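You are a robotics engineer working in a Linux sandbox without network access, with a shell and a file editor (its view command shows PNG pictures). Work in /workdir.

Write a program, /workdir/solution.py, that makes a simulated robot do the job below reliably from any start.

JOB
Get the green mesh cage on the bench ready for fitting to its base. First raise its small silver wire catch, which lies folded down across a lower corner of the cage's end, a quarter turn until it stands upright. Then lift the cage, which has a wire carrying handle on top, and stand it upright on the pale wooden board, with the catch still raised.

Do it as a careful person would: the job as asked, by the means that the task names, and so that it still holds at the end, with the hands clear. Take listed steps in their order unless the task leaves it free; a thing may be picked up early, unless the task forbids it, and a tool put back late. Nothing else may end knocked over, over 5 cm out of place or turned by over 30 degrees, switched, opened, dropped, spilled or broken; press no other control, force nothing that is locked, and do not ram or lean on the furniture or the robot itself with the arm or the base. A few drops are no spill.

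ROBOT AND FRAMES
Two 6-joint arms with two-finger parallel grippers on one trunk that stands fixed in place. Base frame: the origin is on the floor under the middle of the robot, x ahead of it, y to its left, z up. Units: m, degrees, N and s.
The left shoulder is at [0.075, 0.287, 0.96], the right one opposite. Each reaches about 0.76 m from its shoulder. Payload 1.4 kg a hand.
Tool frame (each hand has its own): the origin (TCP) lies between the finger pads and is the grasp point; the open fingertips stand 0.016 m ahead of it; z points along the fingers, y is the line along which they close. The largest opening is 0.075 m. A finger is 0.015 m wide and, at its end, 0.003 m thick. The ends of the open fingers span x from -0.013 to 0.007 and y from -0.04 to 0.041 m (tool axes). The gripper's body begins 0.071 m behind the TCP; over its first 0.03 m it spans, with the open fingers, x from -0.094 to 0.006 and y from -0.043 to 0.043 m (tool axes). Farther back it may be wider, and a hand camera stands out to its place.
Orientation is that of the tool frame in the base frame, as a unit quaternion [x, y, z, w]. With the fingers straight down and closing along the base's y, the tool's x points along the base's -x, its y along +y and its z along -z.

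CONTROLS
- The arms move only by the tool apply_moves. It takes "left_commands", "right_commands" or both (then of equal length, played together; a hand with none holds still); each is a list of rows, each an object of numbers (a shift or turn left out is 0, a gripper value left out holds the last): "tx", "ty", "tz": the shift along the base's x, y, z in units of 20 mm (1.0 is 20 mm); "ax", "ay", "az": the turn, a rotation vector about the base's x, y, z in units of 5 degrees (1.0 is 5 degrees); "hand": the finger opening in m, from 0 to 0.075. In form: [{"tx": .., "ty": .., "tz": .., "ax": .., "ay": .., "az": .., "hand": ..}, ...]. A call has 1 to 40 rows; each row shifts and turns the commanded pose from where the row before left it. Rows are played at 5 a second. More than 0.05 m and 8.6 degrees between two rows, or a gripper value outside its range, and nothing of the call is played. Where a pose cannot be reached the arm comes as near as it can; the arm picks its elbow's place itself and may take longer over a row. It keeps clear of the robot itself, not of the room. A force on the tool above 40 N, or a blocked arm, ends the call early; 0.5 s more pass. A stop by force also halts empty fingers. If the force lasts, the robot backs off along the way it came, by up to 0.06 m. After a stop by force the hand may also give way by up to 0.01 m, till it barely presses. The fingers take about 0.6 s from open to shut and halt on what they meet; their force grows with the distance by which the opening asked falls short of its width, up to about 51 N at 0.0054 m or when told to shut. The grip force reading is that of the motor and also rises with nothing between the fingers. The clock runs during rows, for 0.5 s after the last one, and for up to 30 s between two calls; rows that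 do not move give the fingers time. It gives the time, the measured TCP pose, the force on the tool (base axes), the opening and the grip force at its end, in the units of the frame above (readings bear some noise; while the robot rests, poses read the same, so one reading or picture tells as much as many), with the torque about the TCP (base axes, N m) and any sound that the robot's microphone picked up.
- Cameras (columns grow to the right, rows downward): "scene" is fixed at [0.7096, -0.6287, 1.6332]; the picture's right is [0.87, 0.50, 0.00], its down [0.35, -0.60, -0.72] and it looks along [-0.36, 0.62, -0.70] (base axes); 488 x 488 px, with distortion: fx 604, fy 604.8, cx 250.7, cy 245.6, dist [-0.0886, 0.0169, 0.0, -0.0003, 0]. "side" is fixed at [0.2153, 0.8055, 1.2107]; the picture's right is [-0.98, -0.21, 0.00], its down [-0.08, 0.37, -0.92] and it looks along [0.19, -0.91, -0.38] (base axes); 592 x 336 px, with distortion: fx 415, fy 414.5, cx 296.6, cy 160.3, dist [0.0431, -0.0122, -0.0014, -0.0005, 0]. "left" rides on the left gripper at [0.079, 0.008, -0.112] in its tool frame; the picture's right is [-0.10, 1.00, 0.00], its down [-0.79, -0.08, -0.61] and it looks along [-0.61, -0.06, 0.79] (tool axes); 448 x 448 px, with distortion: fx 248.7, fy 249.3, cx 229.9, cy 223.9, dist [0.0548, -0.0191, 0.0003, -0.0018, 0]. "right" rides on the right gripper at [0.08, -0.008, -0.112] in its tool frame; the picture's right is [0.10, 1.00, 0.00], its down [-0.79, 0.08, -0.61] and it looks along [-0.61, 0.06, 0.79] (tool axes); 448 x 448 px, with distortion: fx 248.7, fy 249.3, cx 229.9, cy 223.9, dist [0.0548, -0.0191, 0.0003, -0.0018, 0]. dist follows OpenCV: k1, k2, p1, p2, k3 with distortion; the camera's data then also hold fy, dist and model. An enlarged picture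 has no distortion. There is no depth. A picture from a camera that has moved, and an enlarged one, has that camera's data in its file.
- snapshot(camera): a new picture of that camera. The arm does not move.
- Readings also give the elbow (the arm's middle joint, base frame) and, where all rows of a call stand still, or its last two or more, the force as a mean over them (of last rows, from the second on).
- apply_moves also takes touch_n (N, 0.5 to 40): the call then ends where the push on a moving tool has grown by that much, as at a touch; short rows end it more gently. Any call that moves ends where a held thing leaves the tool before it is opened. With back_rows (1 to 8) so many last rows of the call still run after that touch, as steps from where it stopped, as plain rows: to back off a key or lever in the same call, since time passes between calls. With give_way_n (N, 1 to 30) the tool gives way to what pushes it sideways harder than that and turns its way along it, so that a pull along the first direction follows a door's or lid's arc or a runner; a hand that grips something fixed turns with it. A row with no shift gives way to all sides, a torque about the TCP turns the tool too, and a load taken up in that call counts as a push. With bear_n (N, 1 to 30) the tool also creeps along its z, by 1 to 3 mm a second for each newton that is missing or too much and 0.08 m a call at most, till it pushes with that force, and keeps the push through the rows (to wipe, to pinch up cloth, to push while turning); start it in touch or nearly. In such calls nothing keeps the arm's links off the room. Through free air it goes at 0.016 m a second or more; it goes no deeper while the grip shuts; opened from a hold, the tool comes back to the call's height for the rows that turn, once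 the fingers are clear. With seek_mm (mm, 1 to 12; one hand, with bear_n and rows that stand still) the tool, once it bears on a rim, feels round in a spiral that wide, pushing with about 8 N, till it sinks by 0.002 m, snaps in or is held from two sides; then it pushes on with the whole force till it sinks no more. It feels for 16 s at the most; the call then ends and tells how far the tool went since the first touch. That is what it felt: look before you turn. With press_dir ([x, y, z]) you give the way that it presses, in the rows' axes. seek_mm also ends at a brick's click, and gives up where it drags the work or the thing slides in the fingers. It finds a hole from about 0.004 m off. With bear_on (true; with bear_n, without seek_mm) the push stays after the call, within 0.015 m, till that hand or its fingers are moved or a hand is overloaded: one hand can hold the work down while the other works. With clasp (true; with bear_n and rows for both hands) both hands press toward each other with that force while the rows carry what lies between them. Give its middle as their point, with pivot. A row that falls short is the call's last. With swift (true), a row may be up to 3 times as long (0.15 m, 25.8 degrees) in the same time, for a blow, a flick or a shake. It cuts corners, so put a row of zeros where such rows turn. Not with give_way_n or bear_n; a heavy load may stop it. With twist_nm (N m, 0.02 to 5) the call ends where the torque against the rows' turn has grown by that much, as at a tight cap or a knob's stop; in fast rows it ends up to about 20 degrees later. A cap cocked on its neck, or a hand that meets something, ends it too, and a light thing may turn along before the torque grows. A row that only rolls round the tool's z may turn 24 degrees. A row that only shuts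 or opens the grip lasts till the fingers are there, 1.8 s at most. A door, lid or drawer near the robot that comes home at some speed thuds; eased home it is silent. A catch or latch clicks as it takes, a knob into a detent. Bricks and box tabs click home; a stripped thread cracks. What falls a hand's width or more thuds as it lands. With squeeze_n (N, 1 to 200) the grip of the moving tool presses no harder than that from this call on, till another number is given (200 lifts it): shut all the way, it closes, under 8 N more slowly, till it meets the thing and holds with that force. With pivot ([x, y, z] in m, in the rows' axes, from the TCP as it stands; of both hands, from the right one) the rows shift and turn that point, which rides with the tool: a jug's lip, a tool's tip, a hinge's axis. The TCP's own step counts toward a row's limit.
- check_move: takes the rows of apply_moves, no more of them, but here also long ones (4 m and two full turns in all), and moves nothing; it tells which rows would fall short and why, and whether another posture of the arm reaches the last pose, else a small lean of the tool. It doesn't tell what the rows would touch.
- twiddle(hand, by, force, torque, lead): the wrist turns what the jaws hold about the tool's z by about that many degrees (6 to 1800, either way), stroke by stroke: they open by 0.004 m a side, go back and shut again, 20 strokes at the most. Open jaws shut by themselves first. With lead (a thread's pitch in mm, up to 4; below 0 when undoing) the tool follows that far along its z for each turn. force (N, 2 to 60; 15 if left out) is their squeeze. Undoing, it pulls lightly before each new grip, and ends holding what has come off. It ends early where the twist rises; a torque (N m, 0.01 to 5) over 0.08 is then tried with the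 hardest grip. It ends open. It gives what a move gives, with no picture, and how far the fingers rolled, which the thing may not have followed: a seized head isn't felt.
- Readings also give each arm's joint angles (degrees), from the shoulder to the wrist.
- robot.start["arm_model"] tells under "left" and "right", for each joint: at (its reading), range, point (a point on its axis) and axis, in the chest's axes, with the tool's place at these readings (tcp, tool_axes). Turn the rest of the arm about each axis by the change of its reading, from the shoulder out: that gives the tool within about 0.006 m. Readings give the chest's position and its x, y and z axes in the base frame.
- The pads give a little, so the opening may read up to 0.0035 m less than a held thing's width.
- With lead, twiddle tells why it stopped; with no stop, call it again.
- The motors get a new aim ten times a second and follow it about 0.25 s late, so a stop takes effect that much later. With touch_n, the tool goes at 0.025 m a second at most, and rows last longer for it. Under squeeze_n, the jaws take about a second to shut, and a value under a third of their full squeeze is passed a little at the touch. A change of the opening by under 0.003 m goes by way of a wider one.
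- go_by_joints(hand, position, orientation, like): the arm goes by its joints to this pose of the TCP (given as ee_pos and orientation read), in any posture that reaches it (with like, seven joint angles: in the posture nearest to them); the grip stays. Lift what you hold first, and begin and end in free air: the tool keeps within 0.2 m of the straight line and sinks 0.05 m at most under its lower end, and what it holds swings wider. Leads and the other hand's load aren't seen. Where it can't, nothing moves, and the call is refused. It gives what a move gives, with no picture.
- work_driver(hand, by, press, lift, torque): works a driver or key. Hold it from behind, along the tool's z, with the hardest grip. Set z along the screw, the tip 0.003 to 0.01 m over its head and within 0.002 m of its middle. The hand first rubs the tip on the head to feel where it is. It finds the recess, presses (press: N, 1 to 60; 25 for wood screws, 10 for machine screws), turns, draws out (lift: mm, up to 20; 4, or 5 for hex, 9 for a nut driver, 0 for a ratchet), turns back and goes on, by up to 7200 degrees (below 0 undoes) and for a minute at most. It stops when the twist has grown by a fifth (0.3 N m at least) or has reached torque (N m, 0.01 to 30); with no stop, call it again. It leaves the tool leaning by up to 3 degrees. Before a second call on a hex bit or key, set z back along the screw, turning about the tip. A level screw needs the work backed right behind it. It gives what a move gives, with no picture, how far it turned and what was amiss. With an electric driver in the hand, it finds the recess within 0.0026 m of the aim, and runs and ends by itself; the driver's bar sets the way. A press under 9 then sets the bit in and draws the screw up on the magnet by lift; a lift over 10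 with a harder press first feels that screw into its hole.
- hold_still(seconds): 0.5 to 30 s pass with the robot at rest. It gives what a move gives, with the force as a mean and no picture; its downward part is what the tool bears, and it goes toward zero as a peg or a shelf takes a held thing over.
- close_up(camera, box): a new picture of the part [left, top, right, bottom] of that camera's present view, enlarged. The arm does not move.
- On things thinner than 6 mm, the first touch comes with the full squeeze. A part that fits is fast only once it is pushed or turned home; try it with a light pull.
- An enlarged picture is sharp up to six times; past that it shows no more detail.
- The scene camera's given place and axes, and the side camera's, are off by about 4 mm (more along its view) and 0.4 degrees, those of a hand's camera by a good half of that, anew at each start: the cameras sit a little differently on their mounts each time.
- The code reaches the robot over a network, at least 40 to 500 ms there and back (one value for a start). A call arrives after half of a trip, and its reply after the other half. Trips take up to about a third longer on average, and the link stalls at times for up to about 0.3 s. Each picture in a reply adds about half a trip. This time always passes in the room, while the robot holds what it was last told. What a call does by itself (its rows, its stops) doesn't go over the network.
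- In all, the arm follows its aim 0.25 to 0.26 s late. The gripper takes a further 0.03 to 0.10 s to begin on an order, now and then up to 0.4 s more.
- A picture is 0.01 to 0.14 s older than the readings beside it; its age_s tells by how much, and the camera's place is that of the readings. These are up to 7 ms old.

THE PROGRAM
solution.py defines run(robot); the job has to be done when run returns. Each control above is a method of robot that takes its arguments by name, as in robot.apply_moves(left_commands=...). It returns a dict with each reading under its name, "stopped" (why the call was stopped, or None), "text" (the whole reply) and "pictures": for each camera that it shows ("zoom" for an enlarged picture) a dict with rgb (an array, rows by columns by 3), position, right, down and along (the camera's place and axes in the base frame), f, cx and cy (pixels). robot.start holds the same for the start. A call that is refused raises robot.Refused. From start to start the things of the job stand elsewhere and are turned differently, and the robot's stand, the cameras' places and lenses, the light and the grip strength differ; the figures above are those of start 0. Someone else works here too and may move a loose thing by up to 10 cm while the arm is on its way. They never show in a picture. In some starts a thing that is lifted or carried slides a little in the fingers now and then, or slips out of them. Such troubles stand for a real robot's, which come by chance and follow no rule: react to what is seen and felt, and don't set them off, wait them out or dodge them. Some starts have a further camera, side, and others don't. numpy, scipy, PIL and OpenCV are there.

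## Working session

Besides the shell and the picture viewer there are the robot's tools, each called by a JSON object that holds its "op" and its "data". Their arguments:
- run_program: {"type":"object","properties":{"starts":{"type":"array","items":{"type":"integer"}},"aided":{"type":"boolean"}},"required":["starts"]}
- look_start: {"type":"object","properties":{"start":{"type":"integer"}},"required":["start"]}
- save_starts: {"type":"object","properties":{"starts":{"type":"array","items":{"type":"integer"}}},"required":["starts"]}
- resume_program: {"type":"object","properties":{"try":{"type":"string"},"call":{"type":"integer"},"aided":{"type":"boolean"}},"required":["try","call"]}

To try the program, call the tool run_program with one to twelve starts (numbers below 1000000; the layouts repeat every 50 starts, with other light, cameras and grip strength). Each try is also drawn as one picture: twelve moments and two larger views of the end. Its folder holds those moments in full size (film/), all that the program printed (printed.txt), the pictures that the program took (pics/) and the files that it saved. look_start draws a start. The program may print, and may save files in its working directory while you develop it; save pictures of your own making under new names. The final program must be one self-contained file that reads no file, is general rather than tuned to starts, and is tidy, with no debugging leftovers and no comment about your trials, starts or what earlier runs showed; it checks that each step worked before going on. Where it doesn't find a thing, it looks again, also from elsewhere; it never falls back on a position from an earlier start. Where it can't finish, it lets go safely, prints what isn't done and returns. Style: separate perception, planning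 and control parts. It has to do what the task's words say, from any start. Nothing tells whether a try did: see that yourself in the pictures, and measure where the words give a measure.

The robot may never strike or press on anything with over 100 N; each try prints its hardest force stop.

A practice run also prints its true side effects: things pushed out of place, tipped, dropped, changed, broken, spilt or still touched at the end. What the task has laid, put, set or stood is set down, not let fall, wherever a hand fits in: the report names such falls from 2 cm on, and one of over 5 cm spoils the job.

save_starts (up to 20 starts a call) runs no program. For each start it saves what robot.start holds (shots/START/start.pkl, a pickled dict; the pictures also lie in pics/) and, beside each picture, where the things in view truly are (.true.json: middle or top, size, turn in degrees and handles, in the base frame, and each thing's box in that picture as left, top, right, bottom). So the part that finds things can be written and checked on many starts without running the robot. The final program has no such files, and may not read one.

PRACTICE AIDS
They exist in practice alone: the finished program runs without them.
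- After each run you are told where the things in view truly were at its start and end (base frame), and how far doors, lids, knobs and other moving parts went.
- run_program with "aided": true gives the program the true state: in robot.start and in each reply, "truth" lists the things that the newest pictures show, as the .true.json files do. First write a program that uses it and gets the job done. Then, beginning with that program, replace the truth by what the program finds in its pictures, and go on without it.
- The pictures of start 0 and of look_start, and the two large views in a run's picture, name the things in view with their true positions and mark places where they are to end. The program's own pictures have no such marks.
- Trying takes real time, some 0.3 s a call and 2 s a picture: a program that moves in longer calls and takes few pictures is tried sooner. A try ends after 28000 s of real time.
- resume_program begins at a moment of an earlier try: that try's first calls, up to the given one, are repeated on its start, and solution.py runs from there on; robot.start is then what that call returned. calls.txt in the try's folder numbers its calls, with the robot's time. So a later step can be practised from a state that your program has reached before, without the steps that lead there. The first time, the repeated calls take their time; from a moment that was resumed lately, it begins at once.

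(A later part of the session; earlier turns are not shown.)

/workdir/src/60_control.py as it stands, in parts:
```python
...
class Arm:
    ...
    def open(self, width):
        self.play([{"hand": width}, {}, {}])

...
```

{"op": "run_program", "data": {"starts": [32,33,34,35,36,37,38,39,40,41,42,43]}}

```text
start 32: the program ran to its end; ended at 451 s after 238 calls; force stops 0; side effects: none; picture: runs/022_start32/film.png
truly, at the start (base frame, m): green cage catch middle [0.544, -0.033, 0.83], turned to -0.0 degrees (shut 0.0, open 90.0); mesh cage middle [0.427, -0.091, 0.869], turned 94.0 degrees; cage base board middle [0.388, 0.137, 0.807], turned 10.0 degrees; green cage flap middle [0.543, -0.086, 0.852], turned to -0.0 degrees (shut 0.0, open 230.0)
truly, at the end (base frame, m): green cage catch middle [0.28, 0.048, 0.861], turned to 90.0 degrees (shut 0.0, open 90.0); mesh cage middle [0.388, 0.133, 0.884], turned -80.0 degrees; cage base board middle [0.388, 0.137, 0.807], turned 10.0 degrees
truly, parts that move: green cage catch turns from 0 (shut) to 90 (open) degrees: -0 at the start, -0 to 90 on the way, 90 at the end; green cage flap turns from 0 (shut) to 230 (open) degrees: -0 at the start, -0 to 2.7 on the way, 0 at the end; long-nose pliers handle turns from 0 (shut) to 30 (open) degrees: 0 at the start, 0 to 0 on the way, 0 at the end
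The catch is out of reach where the cage stands; turning the cage to face an arm.
Setback: the cage has left the fingers.
The catch is out of reach where the cage stands; turning the cage to face an arm.
Setback: the cage is not where it was.
Done: the catch is raised and the cage is on the board.

start 33: the program ran to its end; ended at 314 s after 174 calls; force stops 0; side effects: none; picture: runs/022_start33/film.png
truly, at the start (base frame, m): green cage catch middle [0.629, -0.048, 0.83], turned to -0.0 degrees (shut 0.0, open 90.0); mesh cage middle [0.501, -0.073, 0.869], turned 79.0 degrees; cage base board middle [0.525, 0.141, 0.807], turned 14.0 degrees; green cage flap middle [0.614, -0.098, 0.852], turned to -0.0 degrees (shut 0.0, open 230.0); bottle cap middle [0.689, -0.331, 0.995], turned -70.0 degrees
truly, at the end (base frame, m): green cage catch middle [0.423, 0.044, 0.861], turned to 90.0 degrees (shut 0.0, open 90.0); mesh cage middle [0.524, 0.137, 0.884], turned -75.0 degrees; cage base board middle [0.525, 0.141, 0.807], turned 14.0 degrees
truly, parts that move: green cage catch turns from 0 (shut) to 90 (open) degrees: -0 at the start, -0 to 90 on the way, 90 at the end; green cage flap turns from 0 (shut) to 230 (open) degrees: -0 at the start, -0 to 0.2 on the way, -0 at the end; long-nose pliers handle turns from 0 (shut) to 30 (open) degrees: 0 at the start, 0 to 0 on the way, 0 at the end
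The catch is out of reach where the cage stands; turning the cage to face an arm.
Done: the catch is raised and the cage is on the board.

start 34: the program ran to its end; ended at 407 s after 216 calls; force stops 0; side effects: none; picture: runs/022_start34/film.png
truly, at the start (base frame, m): green cage catch middle [0.53, -0.242, 0.83], turned to -0.0 degrees (shut 0.0, open 90.0); mesh cage middle [0.49, -0.118, 0.869], turned -4.0 degrees; cage base board middle [0.48, 0.14, 0.807], turned 0.0 degrees; green cage flap middle [0.478, -0.233, 0.852], turned to -0.0 degrees (shut 0.0, open 230.0); bottle cap middle [0.689, -0.331, 0.995], turned -70.0 degrees; water bottle middle [0.689, -0.331, 0.899], turned -70.0 degrees; wire frame middle [0.713, -0.331, 0.808], turned -92.0 degrees
truly, at the end (base frame, m): green cage catch middle [0.602, 0.212, 0.861], turned to 90.0 degrees (shut 0.0, open 90.0); mesh cage middle [0.482, 0.146, 0.884], turned 91.0 degrees; cage base board middle [0.48, 0.14, 0.807], turned 0.0 degrees
truly, parts that move: green cage catch turns from 0 (shut) to 90 (open) degrees: -0 at the start, -0 to 90 on the way, 90 at the end; green cage flap turns from 0 (shut) to 230 (open) degrees: -0 at the start, -0 to 1.8 on the way, 0.1 at the end; long-nose pliers handle turns from 0 (shut) to 30 (open) degrees: 0 at the start, 0 to 0 on the way, 0 at the end; row of wire tips turns from 0 (shut) to 120 (open) degrees: -0 at the start, -0 to -0 on the way, -0 at the end; row of wire tips turns from 0 (shut) to 120 (open) degrees: -0 at the start, -0 to -0 on the way, -0 at the end; row of wire ends turns from 0 (shut) to 100 (open) degrees: -0 at the start, -0 to -0 on the way, -0 at the end; row of wire ends turns from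 0 (shut) to 100 (open) degrees: -0 at the start, -0 to -0 on the way, -0 at the end; row of wire tips turns from 0 (shut) to 120 (open) degrees: -0 at the start, -0 to -0 on the way, -0 at the end
The catch is out of reach where the cage stands; turning the cage to face an arm.
Setback: the cage has left the fingers.
Setback: the cage has slid in the fingers.
Done: the catch is raised and the cage is on the board.

start 35: the program ran to its end; ended at 262 s after 134 calls; force stops 0; side effects: none; picture: runs/022_start35/film.png
truly, at the start (base frame, m): green cage catch middle [0.309, -0.075, 0.83], turned to -0.0 degrees (shut 0.0, open 90.0); mesh cage middle [0.416, -0.149, 0.869], turned -147.0 degrees; cage base board middle [0.45, 0.144, 0.807], turned -43.0 degrees; green cage flap middle [0.355, -0.051, 0.852], turned to -0.0 degrees (shut 0.0, open 230.0); bottle cap middle [0.689, -0.281, 0.995], turned -70.0 degrees; water bottle middle [0.689, -0.281, 0.899], turned -70.0 degrees
truly, at the end (base frame, m): green cage catch middle [0.313, 0.178, 0.861], turned to 90.0 degrees (shut 0.0, open 90.0); mesh cage middle [0.446, 0.144, 0.884], turned -133.0 degrees; cage base board middle [0.45, 0.144, 0.807], turned -43.0 degrees; green cage flap middle [0.363, 0.225, 0.867], turned to -0.0 degrees (shut 0.0, open 230.0)
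truly, parts that move: green cage catch turns from 0 (shut) to 90 (open) degrees: -0 at the start, -0 to 90 on the way, 90 at the end; green cage flap turns from 0 (shut) to 230 (open) degrees: -0 at the start, -0 to 0.5 on the way, -0 at the end; long-nose pliers handle turns from 0 (shut) to 30 (open) degrees: 0 at the start, 0 to 0 on the way, 0 at the end
Setback: the left hand's camera does not see the cage where it should be.
Done: the catch is raised and the cage is on the board.

start 36: the program ran to its end; ended at 345 s after 183 calls; force stops 0; side effects: none; picture: runs/022_start36/film.png
truly, at the start (base frame, m): green cage catch middle [0.348, -0.112, 0.83], turned to -0.0 degrees (shut 0.0, open 90.0); mesh cage middle [0.478, -0.111, 0.869], turned -111.0 degrees; cage base board middle [0.494, 0.176, 0.807], turned 81.0 degrees; green cage flap middle [0.372, -0.065, 0.852], turned to -0.0 degrees (shut 0.0, open 230.0)
truly, at the end (base frame, m): green cage catch middle [0.545, 0.044, 0.861], turned to 90.0 degrees (shut 0.0, open 90.0); mesh cage middle [0.498, 0.173, 0.884], turned -8.0 degrees; cage base board middle [0.494, 0.176, 0.807], turned 81.0 degrees
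truly, parts that move: green cage catch turns from 0 (shut) to 90 (open) degrees: -0 at the start, -0 to 90 on the way, 90 at the end; green cage flap turns from 0 (shut) to 230 (open) degrees: -0 at the start, -0 to 2.9 on the way, 0 at the end; long-nose pliers handle turns from 0 (shut) to 30 (open) degrees: 0 at the start, 0 to 0 on the way, 0 at the end; row of wire tips turns from 0 (shut) to 120 (open) degrees: -0 at the start, -0 to -0 on the way, -0 at the end; row of wire tips turns from 0 (shut) to 120 (open) degrees: -0 at the start, -0 to -0 on the way, -0 at the end; row of wire tips turns from 0 (shut) to 120 (open) degrees: -0 at the start, -0 to -0 on the way, -0 at the end; row of wire tips turns from 0 (shut) to 120 (open) degrees: -0 at the start, -0 to -0 on the way, -0 at the end; row of wire tips turns from 0 (shut) to 120 (open) degrees: -0 at the start, -0 to -0 on the way, -0 at the end
Setback: the cage has left the fingers.
Setback: the cage has slid in the fingers.
Done: the catch is raised and the cage is on the board.

start 37: the program ran to its end; ended at 548 s after 264 calls; force stops 0; side effects: none; picture: runs/022_start37/film.png
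truly, at the start (base frame, m): green cage catch middle [0.454, -0.342, 0.83], turned to -0.0 degrees (shut 0.0, open 90.0); mesh cage middle [0.39, -0.229, 0.869], turned 7.0 degrees; cage base board middle [0.488, 0.041, 0.807], turned 4.0 degrees; green cage flap middle [0.401, -0.344, 0.852], turned to -0.0 degrees (shut 0.0, open 230.0); bottle cap middle [0.639, -0.381, 0.995], turned -70.0 degrees; water bottle middle [0.639, -0.381, 0.899], turned -70.0 degrees; wire frame middle [0.663, -0.381, 0.808], turned -92.0 degrees; wire frame middle [0.667, -0.38, 0.812], turned -92.0 degrees; wire frame middle [0.663, -0.377, 0.801], turned -91.0 degrees; wire frame middle [0.671, -0.377, 0.81], turned -84.0 degrees; wire frame middle [0.673, -0.372, 0.814], turned -84.0 degrees; wire frame middle [0.668, -0.382, 0.805], turned -91.0 degrees; wire frame middle [0.67, -0.37, 0.803], turned -84.0 degrees; wire frame middle [0.675, -0.378, 0.807], turned -84.0 degrees; finished mesh flap middle [0.648, 0.344, 0.822], turned 138.0 degrees; finished mesh flap middle [0.647, 0.352, 0.829], turned 138.0 degrees
truly, at the end (base frame, m): green cage catch middle [0.606, 0.12, 0.861], turned to 90.0 degrees (shut 0.0, open 90.0); mesh cage middle [0.49, 0.047, 0.884], turned 94.0 degrees; cage base board middle [0.488, 0.041, 0.807], turned 4.0 degrees
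truly, parts that move: green cage catch turns from 0 (shut) to 90 (open) degrees: -0 at the start, -0 to 90 on the way, 90 at the end; green cage flap turns from 0 (shut) to 230 (open) degrees: -0 at the start, -0 to 1.3 on the way, -0 at the end; long-nose pliers handle turns from 0 (shut) to 30 (open) degrees: 0 at the start, 0 to 0 on the way, 0 at the end
The catch is out of reach where the cage stands; turning the cage to face an arm.
Setback: the cage is not where it was.
Setback: the left arm has no free path.
Setback: the cage has left the fingers.
Done: the catch is raised and the cage is on the board.

start 38: the program ran to its end; ended at 267 s after 140 calls; force stops 0; side effects: none; picture: runs/022_start38/film.png
truly, at the start (base frame, m): green cage catch middle [0.532, 0.069, 0.83], turned to -0.0 degrees (shut 0.0, open 90.0); mesh cage middle [0.589, -0.048, 0.869], turned -176.0 degrees; cage base board middle [0.497, 0.197, 0.807], turned 174.0 degrees; green cage flap middle [0.584, 0.068, 0.852], turned to -0.0 degrees (shut 0.0, open 230.0)
truly, at the end (base frame, m): green cage catch middle [0.421, 0.141, 0.861], turned to 90.0 degrees (shut 0.0, open 90.0); mesh cage middle [0.548, 0.192, 0.884], turned -96.0 degrees; cage base board middle [0.55, 0.193, 0.807], turned 174.0 degrees
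truly, parts that move: green cage catch turns from 0 (shut) to 90 (open) degrees: -0 at the start, -0 to 90 on the way, 90 at the end; green cage flap turns from 0 (shut) to 230 (open) degrees: -0 at the start, -0 to 1.1 on the way, -0 at the end; long-nose pliers handle turns from 0 (shut) to 30 (open) degrees: 0 at the start, 0 to 0 on the way, 0 at the end; row of wire tips turns from 0 (shut) to 120 (open) degrees: -0 at the start, -0 to -0 on the way, -0 at the end; row of wire tips turns from 0 (shut) to 120 (open) degrees: -0 at the start, -0 to -0 on the way, -0 at the end; row of wire tips turns from 0 (shut) to 120 (open) degrees: -0 at the start, -0 to -0 on the way, -0 at the end; row of wire tips turns from 0 (shut) to 120 (open) degrees: -0 at the start, -0 to -0 on the way, -0 at the end; row of wire tips turns from 0 (shut) to 120 (open) degrees: -0 at the start, -0 to -0 on the way, -0 at the end
Done: the catch is raised and the cage is on the board.

start 39: the program ran to its end; ended at 373 s after 180 calls; force stops 0; side effects: none; picture: runs/022_start39/film.png
truly, at the start (base frame, m): green cage catch middle [0.617, -0.094, 0.83], turned to -0.0 degrees (shut 0.0, open 90.0); mesh cage middle [0.487, -0.089, 0.869], turned 66.0 degrees; cage base board middle [0.441, 0.125, 0.807], turned -177.0 degrees; green cage flap middle [0.591, -0.139, 0.852], turned to -0.0 degrees (shut 0.0, open 230.0); bottle cap middle [0.639, -0.331, 0.995], turned -70.0 degrees; water bottle middle [0.639, -0.331, 0.899], turned -70.0 degrees; wire frame middle [0.663, -0.331, 0.808], turned -92.0 degrees; wire frame middle [0.667, -0.33, 0.812], turned -92.0 degrees; wire frame middle [0.663, -0.327, 0.801], turned -91.0 degrees;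 wire frame middle [0.673, -0.322, 0.814], turned -84.0 degrees; wire frame middle [0.671, -0.327, 0.81], turned -84.0 degrees; wire frame middle [0.668, -0.332, 0.805], turned -91.0 degrees; wire frame middle [0.67, -0.32, 0.803], turned -84.0 degrees; wire frame middle [0.675, -0.328, 0.807], turned -84.0 degrees
truly, at the end (base frame, m): green cage catch middle [0.32, 0.05, 0.861], turned to 90.0 degrees (shut 0.0, open 90.0); mesh cage middle [0.436, 0.123, 0.884], turned -86.0 degrees; cage base board middle [0.441, 0.125, 0.807], turned -177.0 degrees
truly, parts that move: green cage catch turns from 0 (shut) to 90 (open) degrees: -0 at the start, -0 to 90 on the way, 90 at the end; green cage flap turns from 0 (shut) to 230 (open) degrees: -0 at the start, -0 to 0.3 on the way, 0 at the end; long-nose pliers handle turns from 0 (shut) to 30 (open) degrees: 0 at the start, 0 to 0 on the way, 0 at the end; row of wire tips turns from 0 (shut) to 120 (open) degrees: -0 at the start, -0 to -0 on the way, -0 at the end; row of wire tips turns from 0 (shut) to 120 (open) degrees: -0 at the start, -0 to -0 on the way, -0 at the end; row of wire tips turns from 0 (shut) to 120 (open) degrees: -0 at the start, -0 to -0 on the way, -0 at the end; row of wire tips turns from 0 (shut) to 120 (open) degrees: -0 at the start, -0 to -0 on the way, -0 at the end; row of wire tips turns from 0 (shut) to 120 (open) degrees: -0 at the start, -0 to -0 on the way, -0 at the end
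The catch is out of reach where the cage stands; turning the cage to face an arm.
Done: the catch is raised and the cage is on the board.

start 40: the program ran to its end; ended at 406 s after 183 calls; force stops 0; side effects: none; picture: runs/022_start40/film.png
truly, at the start (base frame, m): green cage catch middle [0.549, -0.365, 0.83], turned to -0.0 degrees (shut 0.0, open 90.0); mesh cage middle [0.46, -0.269, 0.869], turned 21.0 degrees; cage base board middle [0.425, 0.203, 0.807], turned -86.0 degrees; green cage flap middle [0.498, -0.378, 0.852], turned to -0.0 degrees (shut 0.0, open 230.0); bottle cap middle [0.689, -0.381, 0.995], turned -70.0 degrees; water bottle middle [0.689, -0.381, 0.899], turned -70.0 degrees; wire frame middle [0.713, -0.381, 0.808], turned -92.0 degrees; wire frame middle [0.717, -0.38, 0.812], turned -92.0 degrees; wire frame middle [0.713, -0.377, 0.801], turned -91.0 degrees; wire frame middle [0.721, -0.377, 0.81], turned -84.0 degrees; wire frame middle [0.723, -0.372, 0.814], turned -84.0 degrees; wire frame middle [0.718, -0.382, 0.805], turned -91.0 degrees; wire frame middle [0.72, -0.37, 0.803], turned -84.0 degrees; wire frame middle [0.725, -0.378, 0.807], turned -84.0 degrees
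truly, at the end (base frame, m): green cage catch middle [0.347, 0.323, 0.861], turned to 90.0 degrees (shut 0.0, open 90.0); mesh cage middle [0.42, 0.207, 0.884], turned -176.0 degrees; cage base board middle [0.425, 0.203, 0.807], turned -86.0 degrees; green cage flap middle [0.415, 0.323, 0.867], turned to 0.6 degrees (shut 0.0, open 230.0)
truly, parts that move: green cage catch turns from 0 (shut) to 90 (open) degrees: -0 at the start, -0 to 90 on the way, 90 at the end; green cage flap turns from 0 (shut) to 230 (open) degrees: -0 at the start, -0 to 0.7 on the way, 0.6 at the end; long-nose pliers handle turns from 0 (shut) to 30 (open) degrees: 0 at the start, 0 to 0 on the way, 0 at the end
The catch is out of reach where the cage stands; turning the cage to face an arm.
Done: the catch is raised and the cage is on the board.

start 41: the program ran to its end; ended at 412 s after 210 calls; force stops 0; side effects: none; picture: runs/022_start41/film.png
truly, at the start (base frame, m): green cage catch middle [0.624, -0.017, 0.83], turned to -0.0 degrees (shut 0.0, open 90.0); mesh cage middle [0.51, -0.08, 0.869], turned 97.0 degrees; cage base board middle [0.451, 0.168, 0.807], turned 163.0 degrees; green cage flap middle [0.625, -0.07, 0.852], turned to -0.0 degrees (shut 0.0, open 230.0); bottle cap middle [0.639, -0.281, 0.995], turned -70.0 degrees; water bottle middle [0.639, -0.281, 0.899], turned -70.0 degrees
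truly, at the end (base frame, m): green cage catch middle [0.313, 0.141, 0.861], turned to 90.0 degrees (shut 0.0, open 90.0); mesh cage middle [0.448, 0.167, 0.884], turned -107.0 degrees; cage base board middle [0.451, 0.168, 0.807], turned 163.0 degrees
truly, parts that move: green cage catch turns from 0 (shut) to 90 (open) degrees: -0 at the start, -0 to 90 on the way, 90 at the end; green cage flap turns from 0 (shut) to 230 (open) degrees: -0 at the start, -0 to 0.3 on the way, 0 at the end; long-nose pliers handle turns from 0 (shut) to 30 (open) degrees: 0 at the start, 0 to 0 on the way, 0 at the end; row of wire tips turns from 0 (shut) to 120 (open) degrees: -0 at the start, -0 to -0 on the way, -0 at the end; row of wire tips turns from 0 (shut) to 120 (open) degrees: -0 at the start, -0 to -0 on the way, -0 at the end
The catch is out of reach where the cage stands; turning the cage to face an arm.
Setback: the cage is not where it was.
The catch is out of reach where the cage stands; turning the cage to face an arm.
Done: the catch is raised and the cage is on the board.

start 42: the program ran to its end; ended at 336 s after 185 calls; force stops 0; side effects: none; picture: runs/022_start42/film.png
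truly, at the start (base frame, m): green cage catch middle [0.425, -0.27, 0.83], turned to -0.0 degrees (shut 0.0, open 90.0); mesh cage middle [0.362, -0.156, 0.869], turned 7.0 degrees; cage base board middle [0.414, 0.108, 0.807], turned -6.0 degrees; green cage flap middle [0.372, -0.271, 0.852], turned to -0.0 degrees (shut 0.0, open 230.0); bottle cap middle [0.639, -0.331, 0.995], turned -70.0 degrees; water bottle middle [0.639, -0.331, 0.899], turned -70.0 degrees; wire frame middle [0.663, -0.331, 0.808], turned -92.0 degrees; wire frame middle [0.667, -0.33, 0.812], turned -92.0 degrees; wire frame middle [0.663, -0.327, 0.801], turned -91.0 degrees; wire frame middle [0.671, -0.327, 0.81], turned -84.0 degrees; wire frame middle [0.673, -0.322, 0.814], turned -84.0 degrees; wire frame middle [0.668, -0.332, 0.805], turned -91.0 degrees; wire frame middle [0.67, -0.32, 0.803], turned -84.0 degrees; wire frame middle [0.675, -0.328, 0.807], turned -84.0 degrees
truly, at the end (base frame, m): green cage catch middle [0.286, 0.054, 0.861], turned to 90.0 degrees (shut 0.0, open 90.0); mesh cage middle [0.412, 0.107, 0.884], turned -96.0 degrees; cage base board middle [0.414, 0.108, 0.807], turned -6.0 degrees
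truly, parts that move: green cage catch turns from 0 (shut) to 90 (open) degrees: -0 at the start, -0 to 90 on the way, 90 at the end; green cage flap turns from 0 (shut) to 230 (open) degrees: -0 at the start, -0 to 1.1 on the way, 0.5 at the end; long-nose pliers handle turns from 0 (shut) to 30 (open) degrees: 0 at the start, 0 to 0 on the way, 0 at the end
The catch is out of reach where the cage stands; turning the cage to face an arm.
Done: the catch is raised and the cage is on the board.

start 43: the program ran to its end; ended at 391 s after 183 calls; force stops 0; side effects: none; picture: runs/022_start43/film.png
truly, at the start (base frame, m): green cage catch middle [0.667, -0.15, 0.83], turned to -0.0 degrees (shut 0.0, open 90.0); mesh cage middle [0.544, -0.194, 0.869], turned 88.0 degrees; cage base board middle [0.419, 0.056, 0.807], turned 96.0 degrees; green cage flap middle [0.66, -0.202, 0.852], turned to -0.0 degrees (shut 0.0, open 230.0)
truly, at the end (base frame, m): green cage catch middle [0.339, 0.172, 0.861], turned to 90.0 degrees (shut 0.0, open 90.0); mesh cage middle [0.415, 0.057, 0.884], turned -175.0 degrees; cage base board middle [0.419, 0.056, 0.807], turned 96.0 degrees
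truly, parts that move: green cage catch turns from 0 (shut) to 90 (open) degrees: -0 at the start, -0 to 90 on the way, 90 at the end; green cage flap turns from 0 (shut) to 230 (open) degrees: -0 at the start, -0 to 0.9 on the way, 0 at the end; long-nose pliers handle turns from 0 (shut) to 30 (open) degrees: 0 at the start, 0 to 0 on the way, 0 at the end; row of wire tips turns from 0 (shut) to 120 (open) degrees: -0 at the start, -0 to -0 on the way, -0 at the end; row of wire tips turns from 0 (shut) to 120 (open) degrees: -0 at the start, -0 to -0 on the way, -0 at the end; row of wire tips turns from 0 (shut) to 120 (open) degrees: -0 at the start, -0 to -0 on the way, -0 at the end; row of wire tips turns from 0 (shut) to 120 (open) degrees: -0 at the start, -0 to -0 on the way, -0 at the end; row of wire tips turns from 0 (shut) to 120 (open) degrees: -0 at the start, -0 to -0 on the way, -0 at the end
The catch is out of reach where the cage stands; turning the cage to face an arm.
Done: the catch is raised and the cage is on the board.
```

```bash
cd /workdir && cat src/*.py | cmp - solution.py && echo same && wc -l solution.py && ls runs | tail -30 && for d in runs/*start38 runs/*start37; do echo == $d; cat $d/printed.txt; done
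```

```text
same
1732 solution.py
020_start158
020_start160
020_start162
020_start163
020_start165
020_start168
021_start20
021_start21
021_start22
021_start23
021_start24
021_start25
021_start26
021_start27
021_start28
021_start29
021_start30
021_start31
022_start32
022_start33
022_start34
022_start35
022_start36
022_start37
022_start38
022_start39
022_start40
022_start41
022_start42
022_start43
== runs/022_start38
Done: the catch is raised and the cage is on the board.
== runs/022_start37
The catch is out of reach where the cage stands; turning the cage to face an arm.
Setback: the cage is not where it was.
Setback: the left arm has no free path.
Setback: the cage has left the fingers.
Done: the catch is raised and the cage is on the board.
```

```bash
cd /workdir && ls runs/022_start38 runs/022_start37
```

```text
runs/022_start37:
calls.txt
film
film.png
pics
printed.txt
solution.py

runs/022_start38:
calls.txt
film
film.png
pics
printed.txt
solution.py
```

View /workdir/runs/022_start38/film.png

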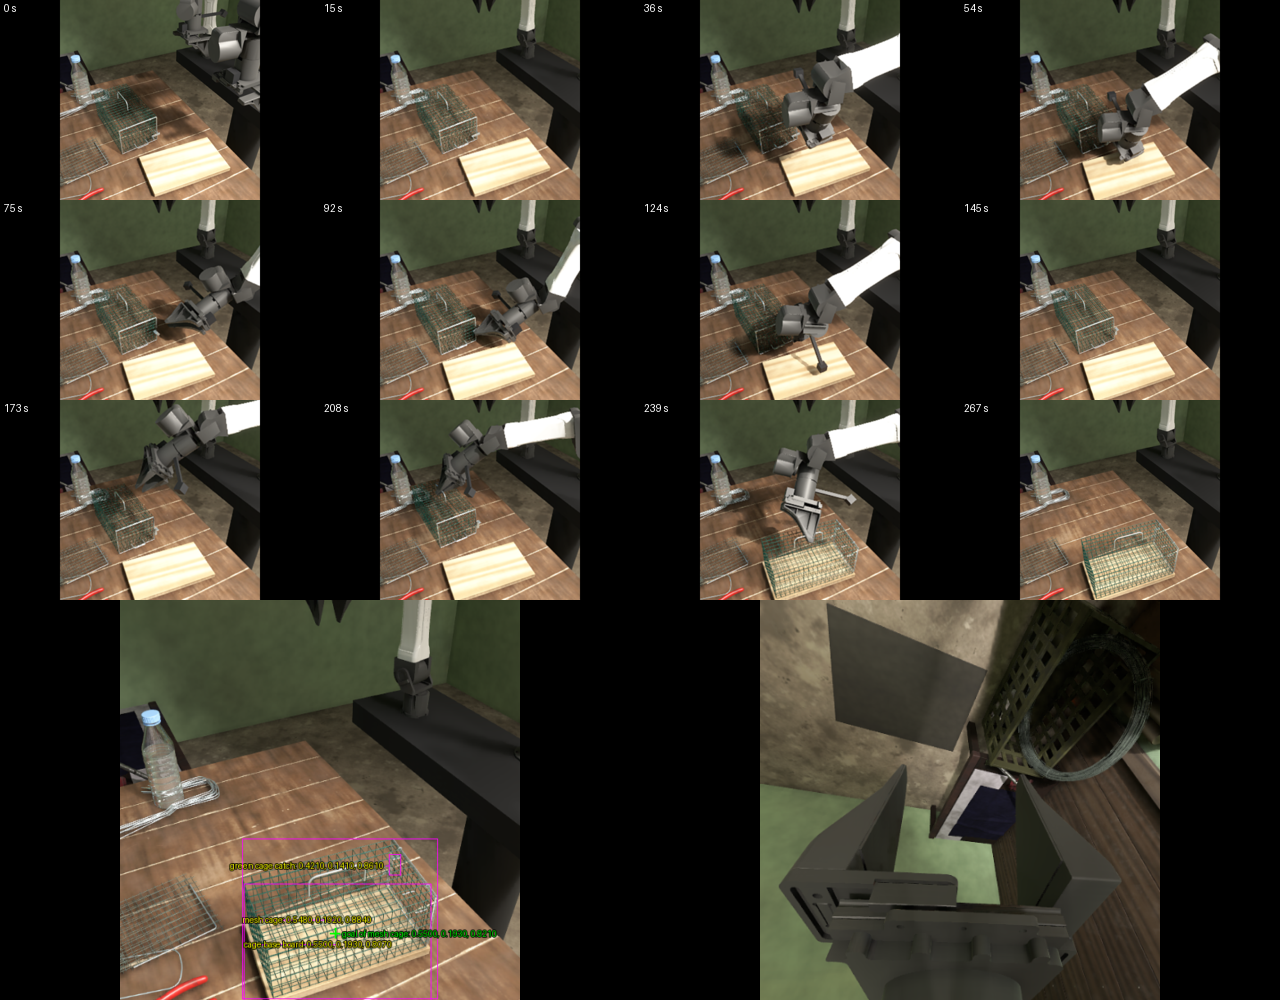

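View /workdir/runs/022_start37/film.png

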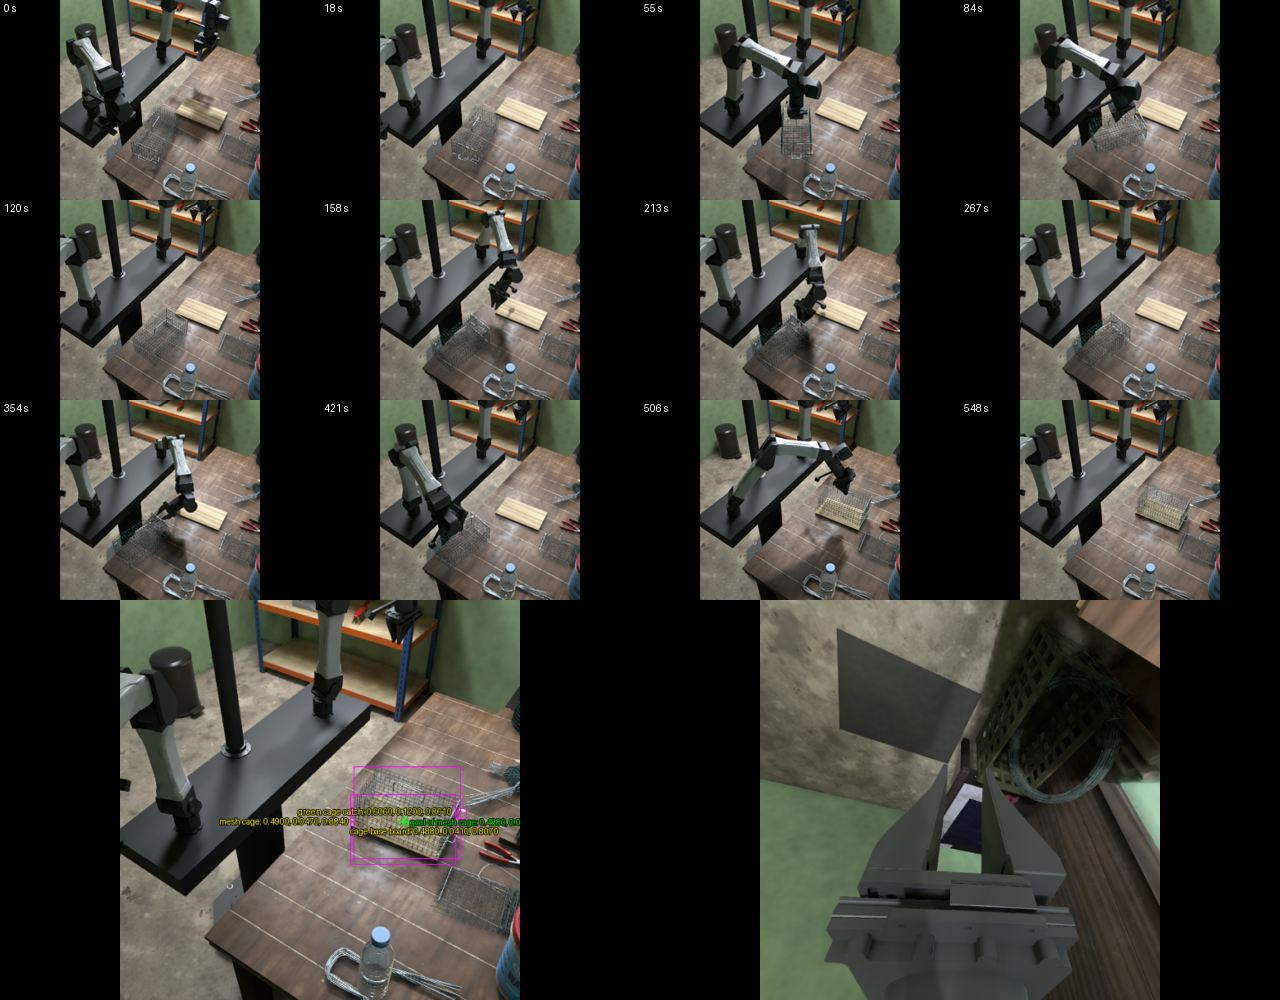

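```bash
cd /workdir && head -40 runs/022_start38/calls.txt | cut -c1-260; ls runs/022_start38/film runs/022_start38/pics | head -80
```

```text
1 3.8 s apply_moves
2 8.0 s apply_moves
3 8.1 s snapshot
4 11.5 s close_up
5 14.9 s snapshot
6 18.1 s close_up
7 24.3 s close_up
8 25.9 s close_up
9 27.2 s snapshot
10 28.8 s close_up
11 29.3 s snapshot
12 31.2 s apply_moves
13 35.7 s apply_moves
14 35.9 s snapshot
15 40.6 s apply_moves
16 40.8 s snapshot
17 43.9 s apply_moves
18 44.0 s snapshot
19 46.6 s apply_moves
20 46.8 s snapshot
21 48.8 s apply_moves
22 50.3 s apply_moves
23 50.5 s snapshot
24 53.5 s apply_moves
25 53.7 s snapshot
26 57.0 s apply_moves
27 57.2 s snapshot
28 62.1 s apply_moves
29 62.3 s snapshot
30 65.9 s apply_moves
31 67.8 s apply_moves
32 69.1 s apply_moves
33 70.9 s apply_moves
34 71.0 s snapshot
35 75.2 s apply_moves
36 75.4 s snapshot
37 78.0 s apply_moves
38 78.2 s snapshot
39 80.6 s apply_moves
40 81.9 s apply_moves
runs/022_start38/film:
00_0s.png
01_15s.png
02_36s.png
03_54s.png
04_75s.png
05_92s.png
06_124s.png
07_145s.png
08_173s.png
09_208s.png
10_239s.png
11_267s.png

runs/022_start38/pics:
000_left.json
000_left.png
000_right.json
000_right.png
000_scene.json
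000_scene.png
000_side.json
000_side.png
004_scene.json
004_scene.png
005_zoom.json
005_zoom.png
006_side.json
006_side.png
008_zoom.json
008_zoom.png
009_zoom.json
009_zoom.png
011_zoom.json
011_zoom.png
012_scene.json
012_scene.png
013_zoom.json
013_zoom.png
014_left.json
014_left.png
018_left.json
018_left.png
020_left.json
020_left.png
023_left.json
023_left.png
026_left.json
026_left.png
029_left.json
029_left.png
032_left.json
032_left.png
034_left.json
034_left.png
037_left.json
037_left.png
043_left.json
043_left.png
046_left.json
046_left.png
048_left.json
048_left.png
052_left.json
052_left.png
054_left.json
054_left.png
059_left.json
059_left.png
062_left.json
062_left.png
064_left.json
064_left.png
071_left.json
071_left.png
073_left.json
073_left.png
076_left.json
076_left.png
078_left.json
```

```bash
cd /workdir && python3 - <<'E'
import json,glob,numpy as np
from PIL import Image
fs=sorted(glob.glob('runs/022_start38/pics/0[1-4]*_left.json'))
ims=[]
for f in fs:
    j=json.load(open(f))
    p=np.array(j['position']);r=np.array(j['right']);d=np.array(j['down']);a=np.array(j['along'])
    Ct=np.array([[-0.10,1,0],[-0.79,-0.08,-0.61],[-0.61,-0.06,0.79]]).T
    R=np.c_[r,d,a]@np.linalg.inv(Ct)
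    tcp=p-R@np.array([0.079,0.008,-0.112])
    print(f[-13:],'cam',p.round(3),'tcp',tcp.round(3),'z',R[:,2].round(2))
    ims.append(Image.open(f[:-4]+'png').resize((300,300)))
W=Image.new('RGB',(1200,900))
for i,m in enumerate(ims[:12]): W.paste(m,((i%4)*300,(i//4)*300))
W.save('/tmp/s38_hand.png')
E
```

```text
014_left.json cam [0.115 0.471 1.128] tcp [0.158 0.567 1.04 ] z [ 0.09  0.24 -0.97]
018_left.json cam [0.528 0.094 1.069] tcp [0.536 0.116 0.934] z [ 0.04 -0.44 -0.9 ]
020_left.json cam [0.532 0.085 1.025] tcp [0.541 0.107 0.89 ] z [ 0.05 -0.44 -0.9 ]
023_left.json cam [0.53  0.072 0.972] tcp [0.54  0.096 0.837] z [ 0.07 -0.43 -0.9 ]
026_left.json cam [0.528 0.061 0.971] tcp [0.538 0.085 0.836] z [ 0.07 -0.43 -0.9 ]
029_left.json cam [0.53  0.053 0.973] tcp [0.541 0.077 0.838] z [ 0.07 -0.43 -0.9 ]
032_left.json cam [0.53  0.053 0.973] tcp [0.541 0.077 0.838] z [ 0.07 -0.43 -0.9 ]
034_left.json cam [0.459 0.046 0.966] tcp [0.538 0.072 0.856] z [ 0.53 -0.41 -0.75]
037_left.json cam [0.401 0.039 0.922] tcp [0.524 0.071 0.869] z [ 0.85 -0.37 -0.39]
043_left.json cam [0.356 0.006 0.98 ] tcp [0.458 0.084 0.932] z [ 0.9  -0.01 -0.44]
046_left.json cam [0.381 0.01  0.953] tcp [0.483 0.089 0.906] z [ 0.9  -0.   -0.43]
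048_left.json cam [0.416 0.015 0.92 ] tcp [0.518 0.094 0.874] z [ 0.91  0.   -0.42]
```

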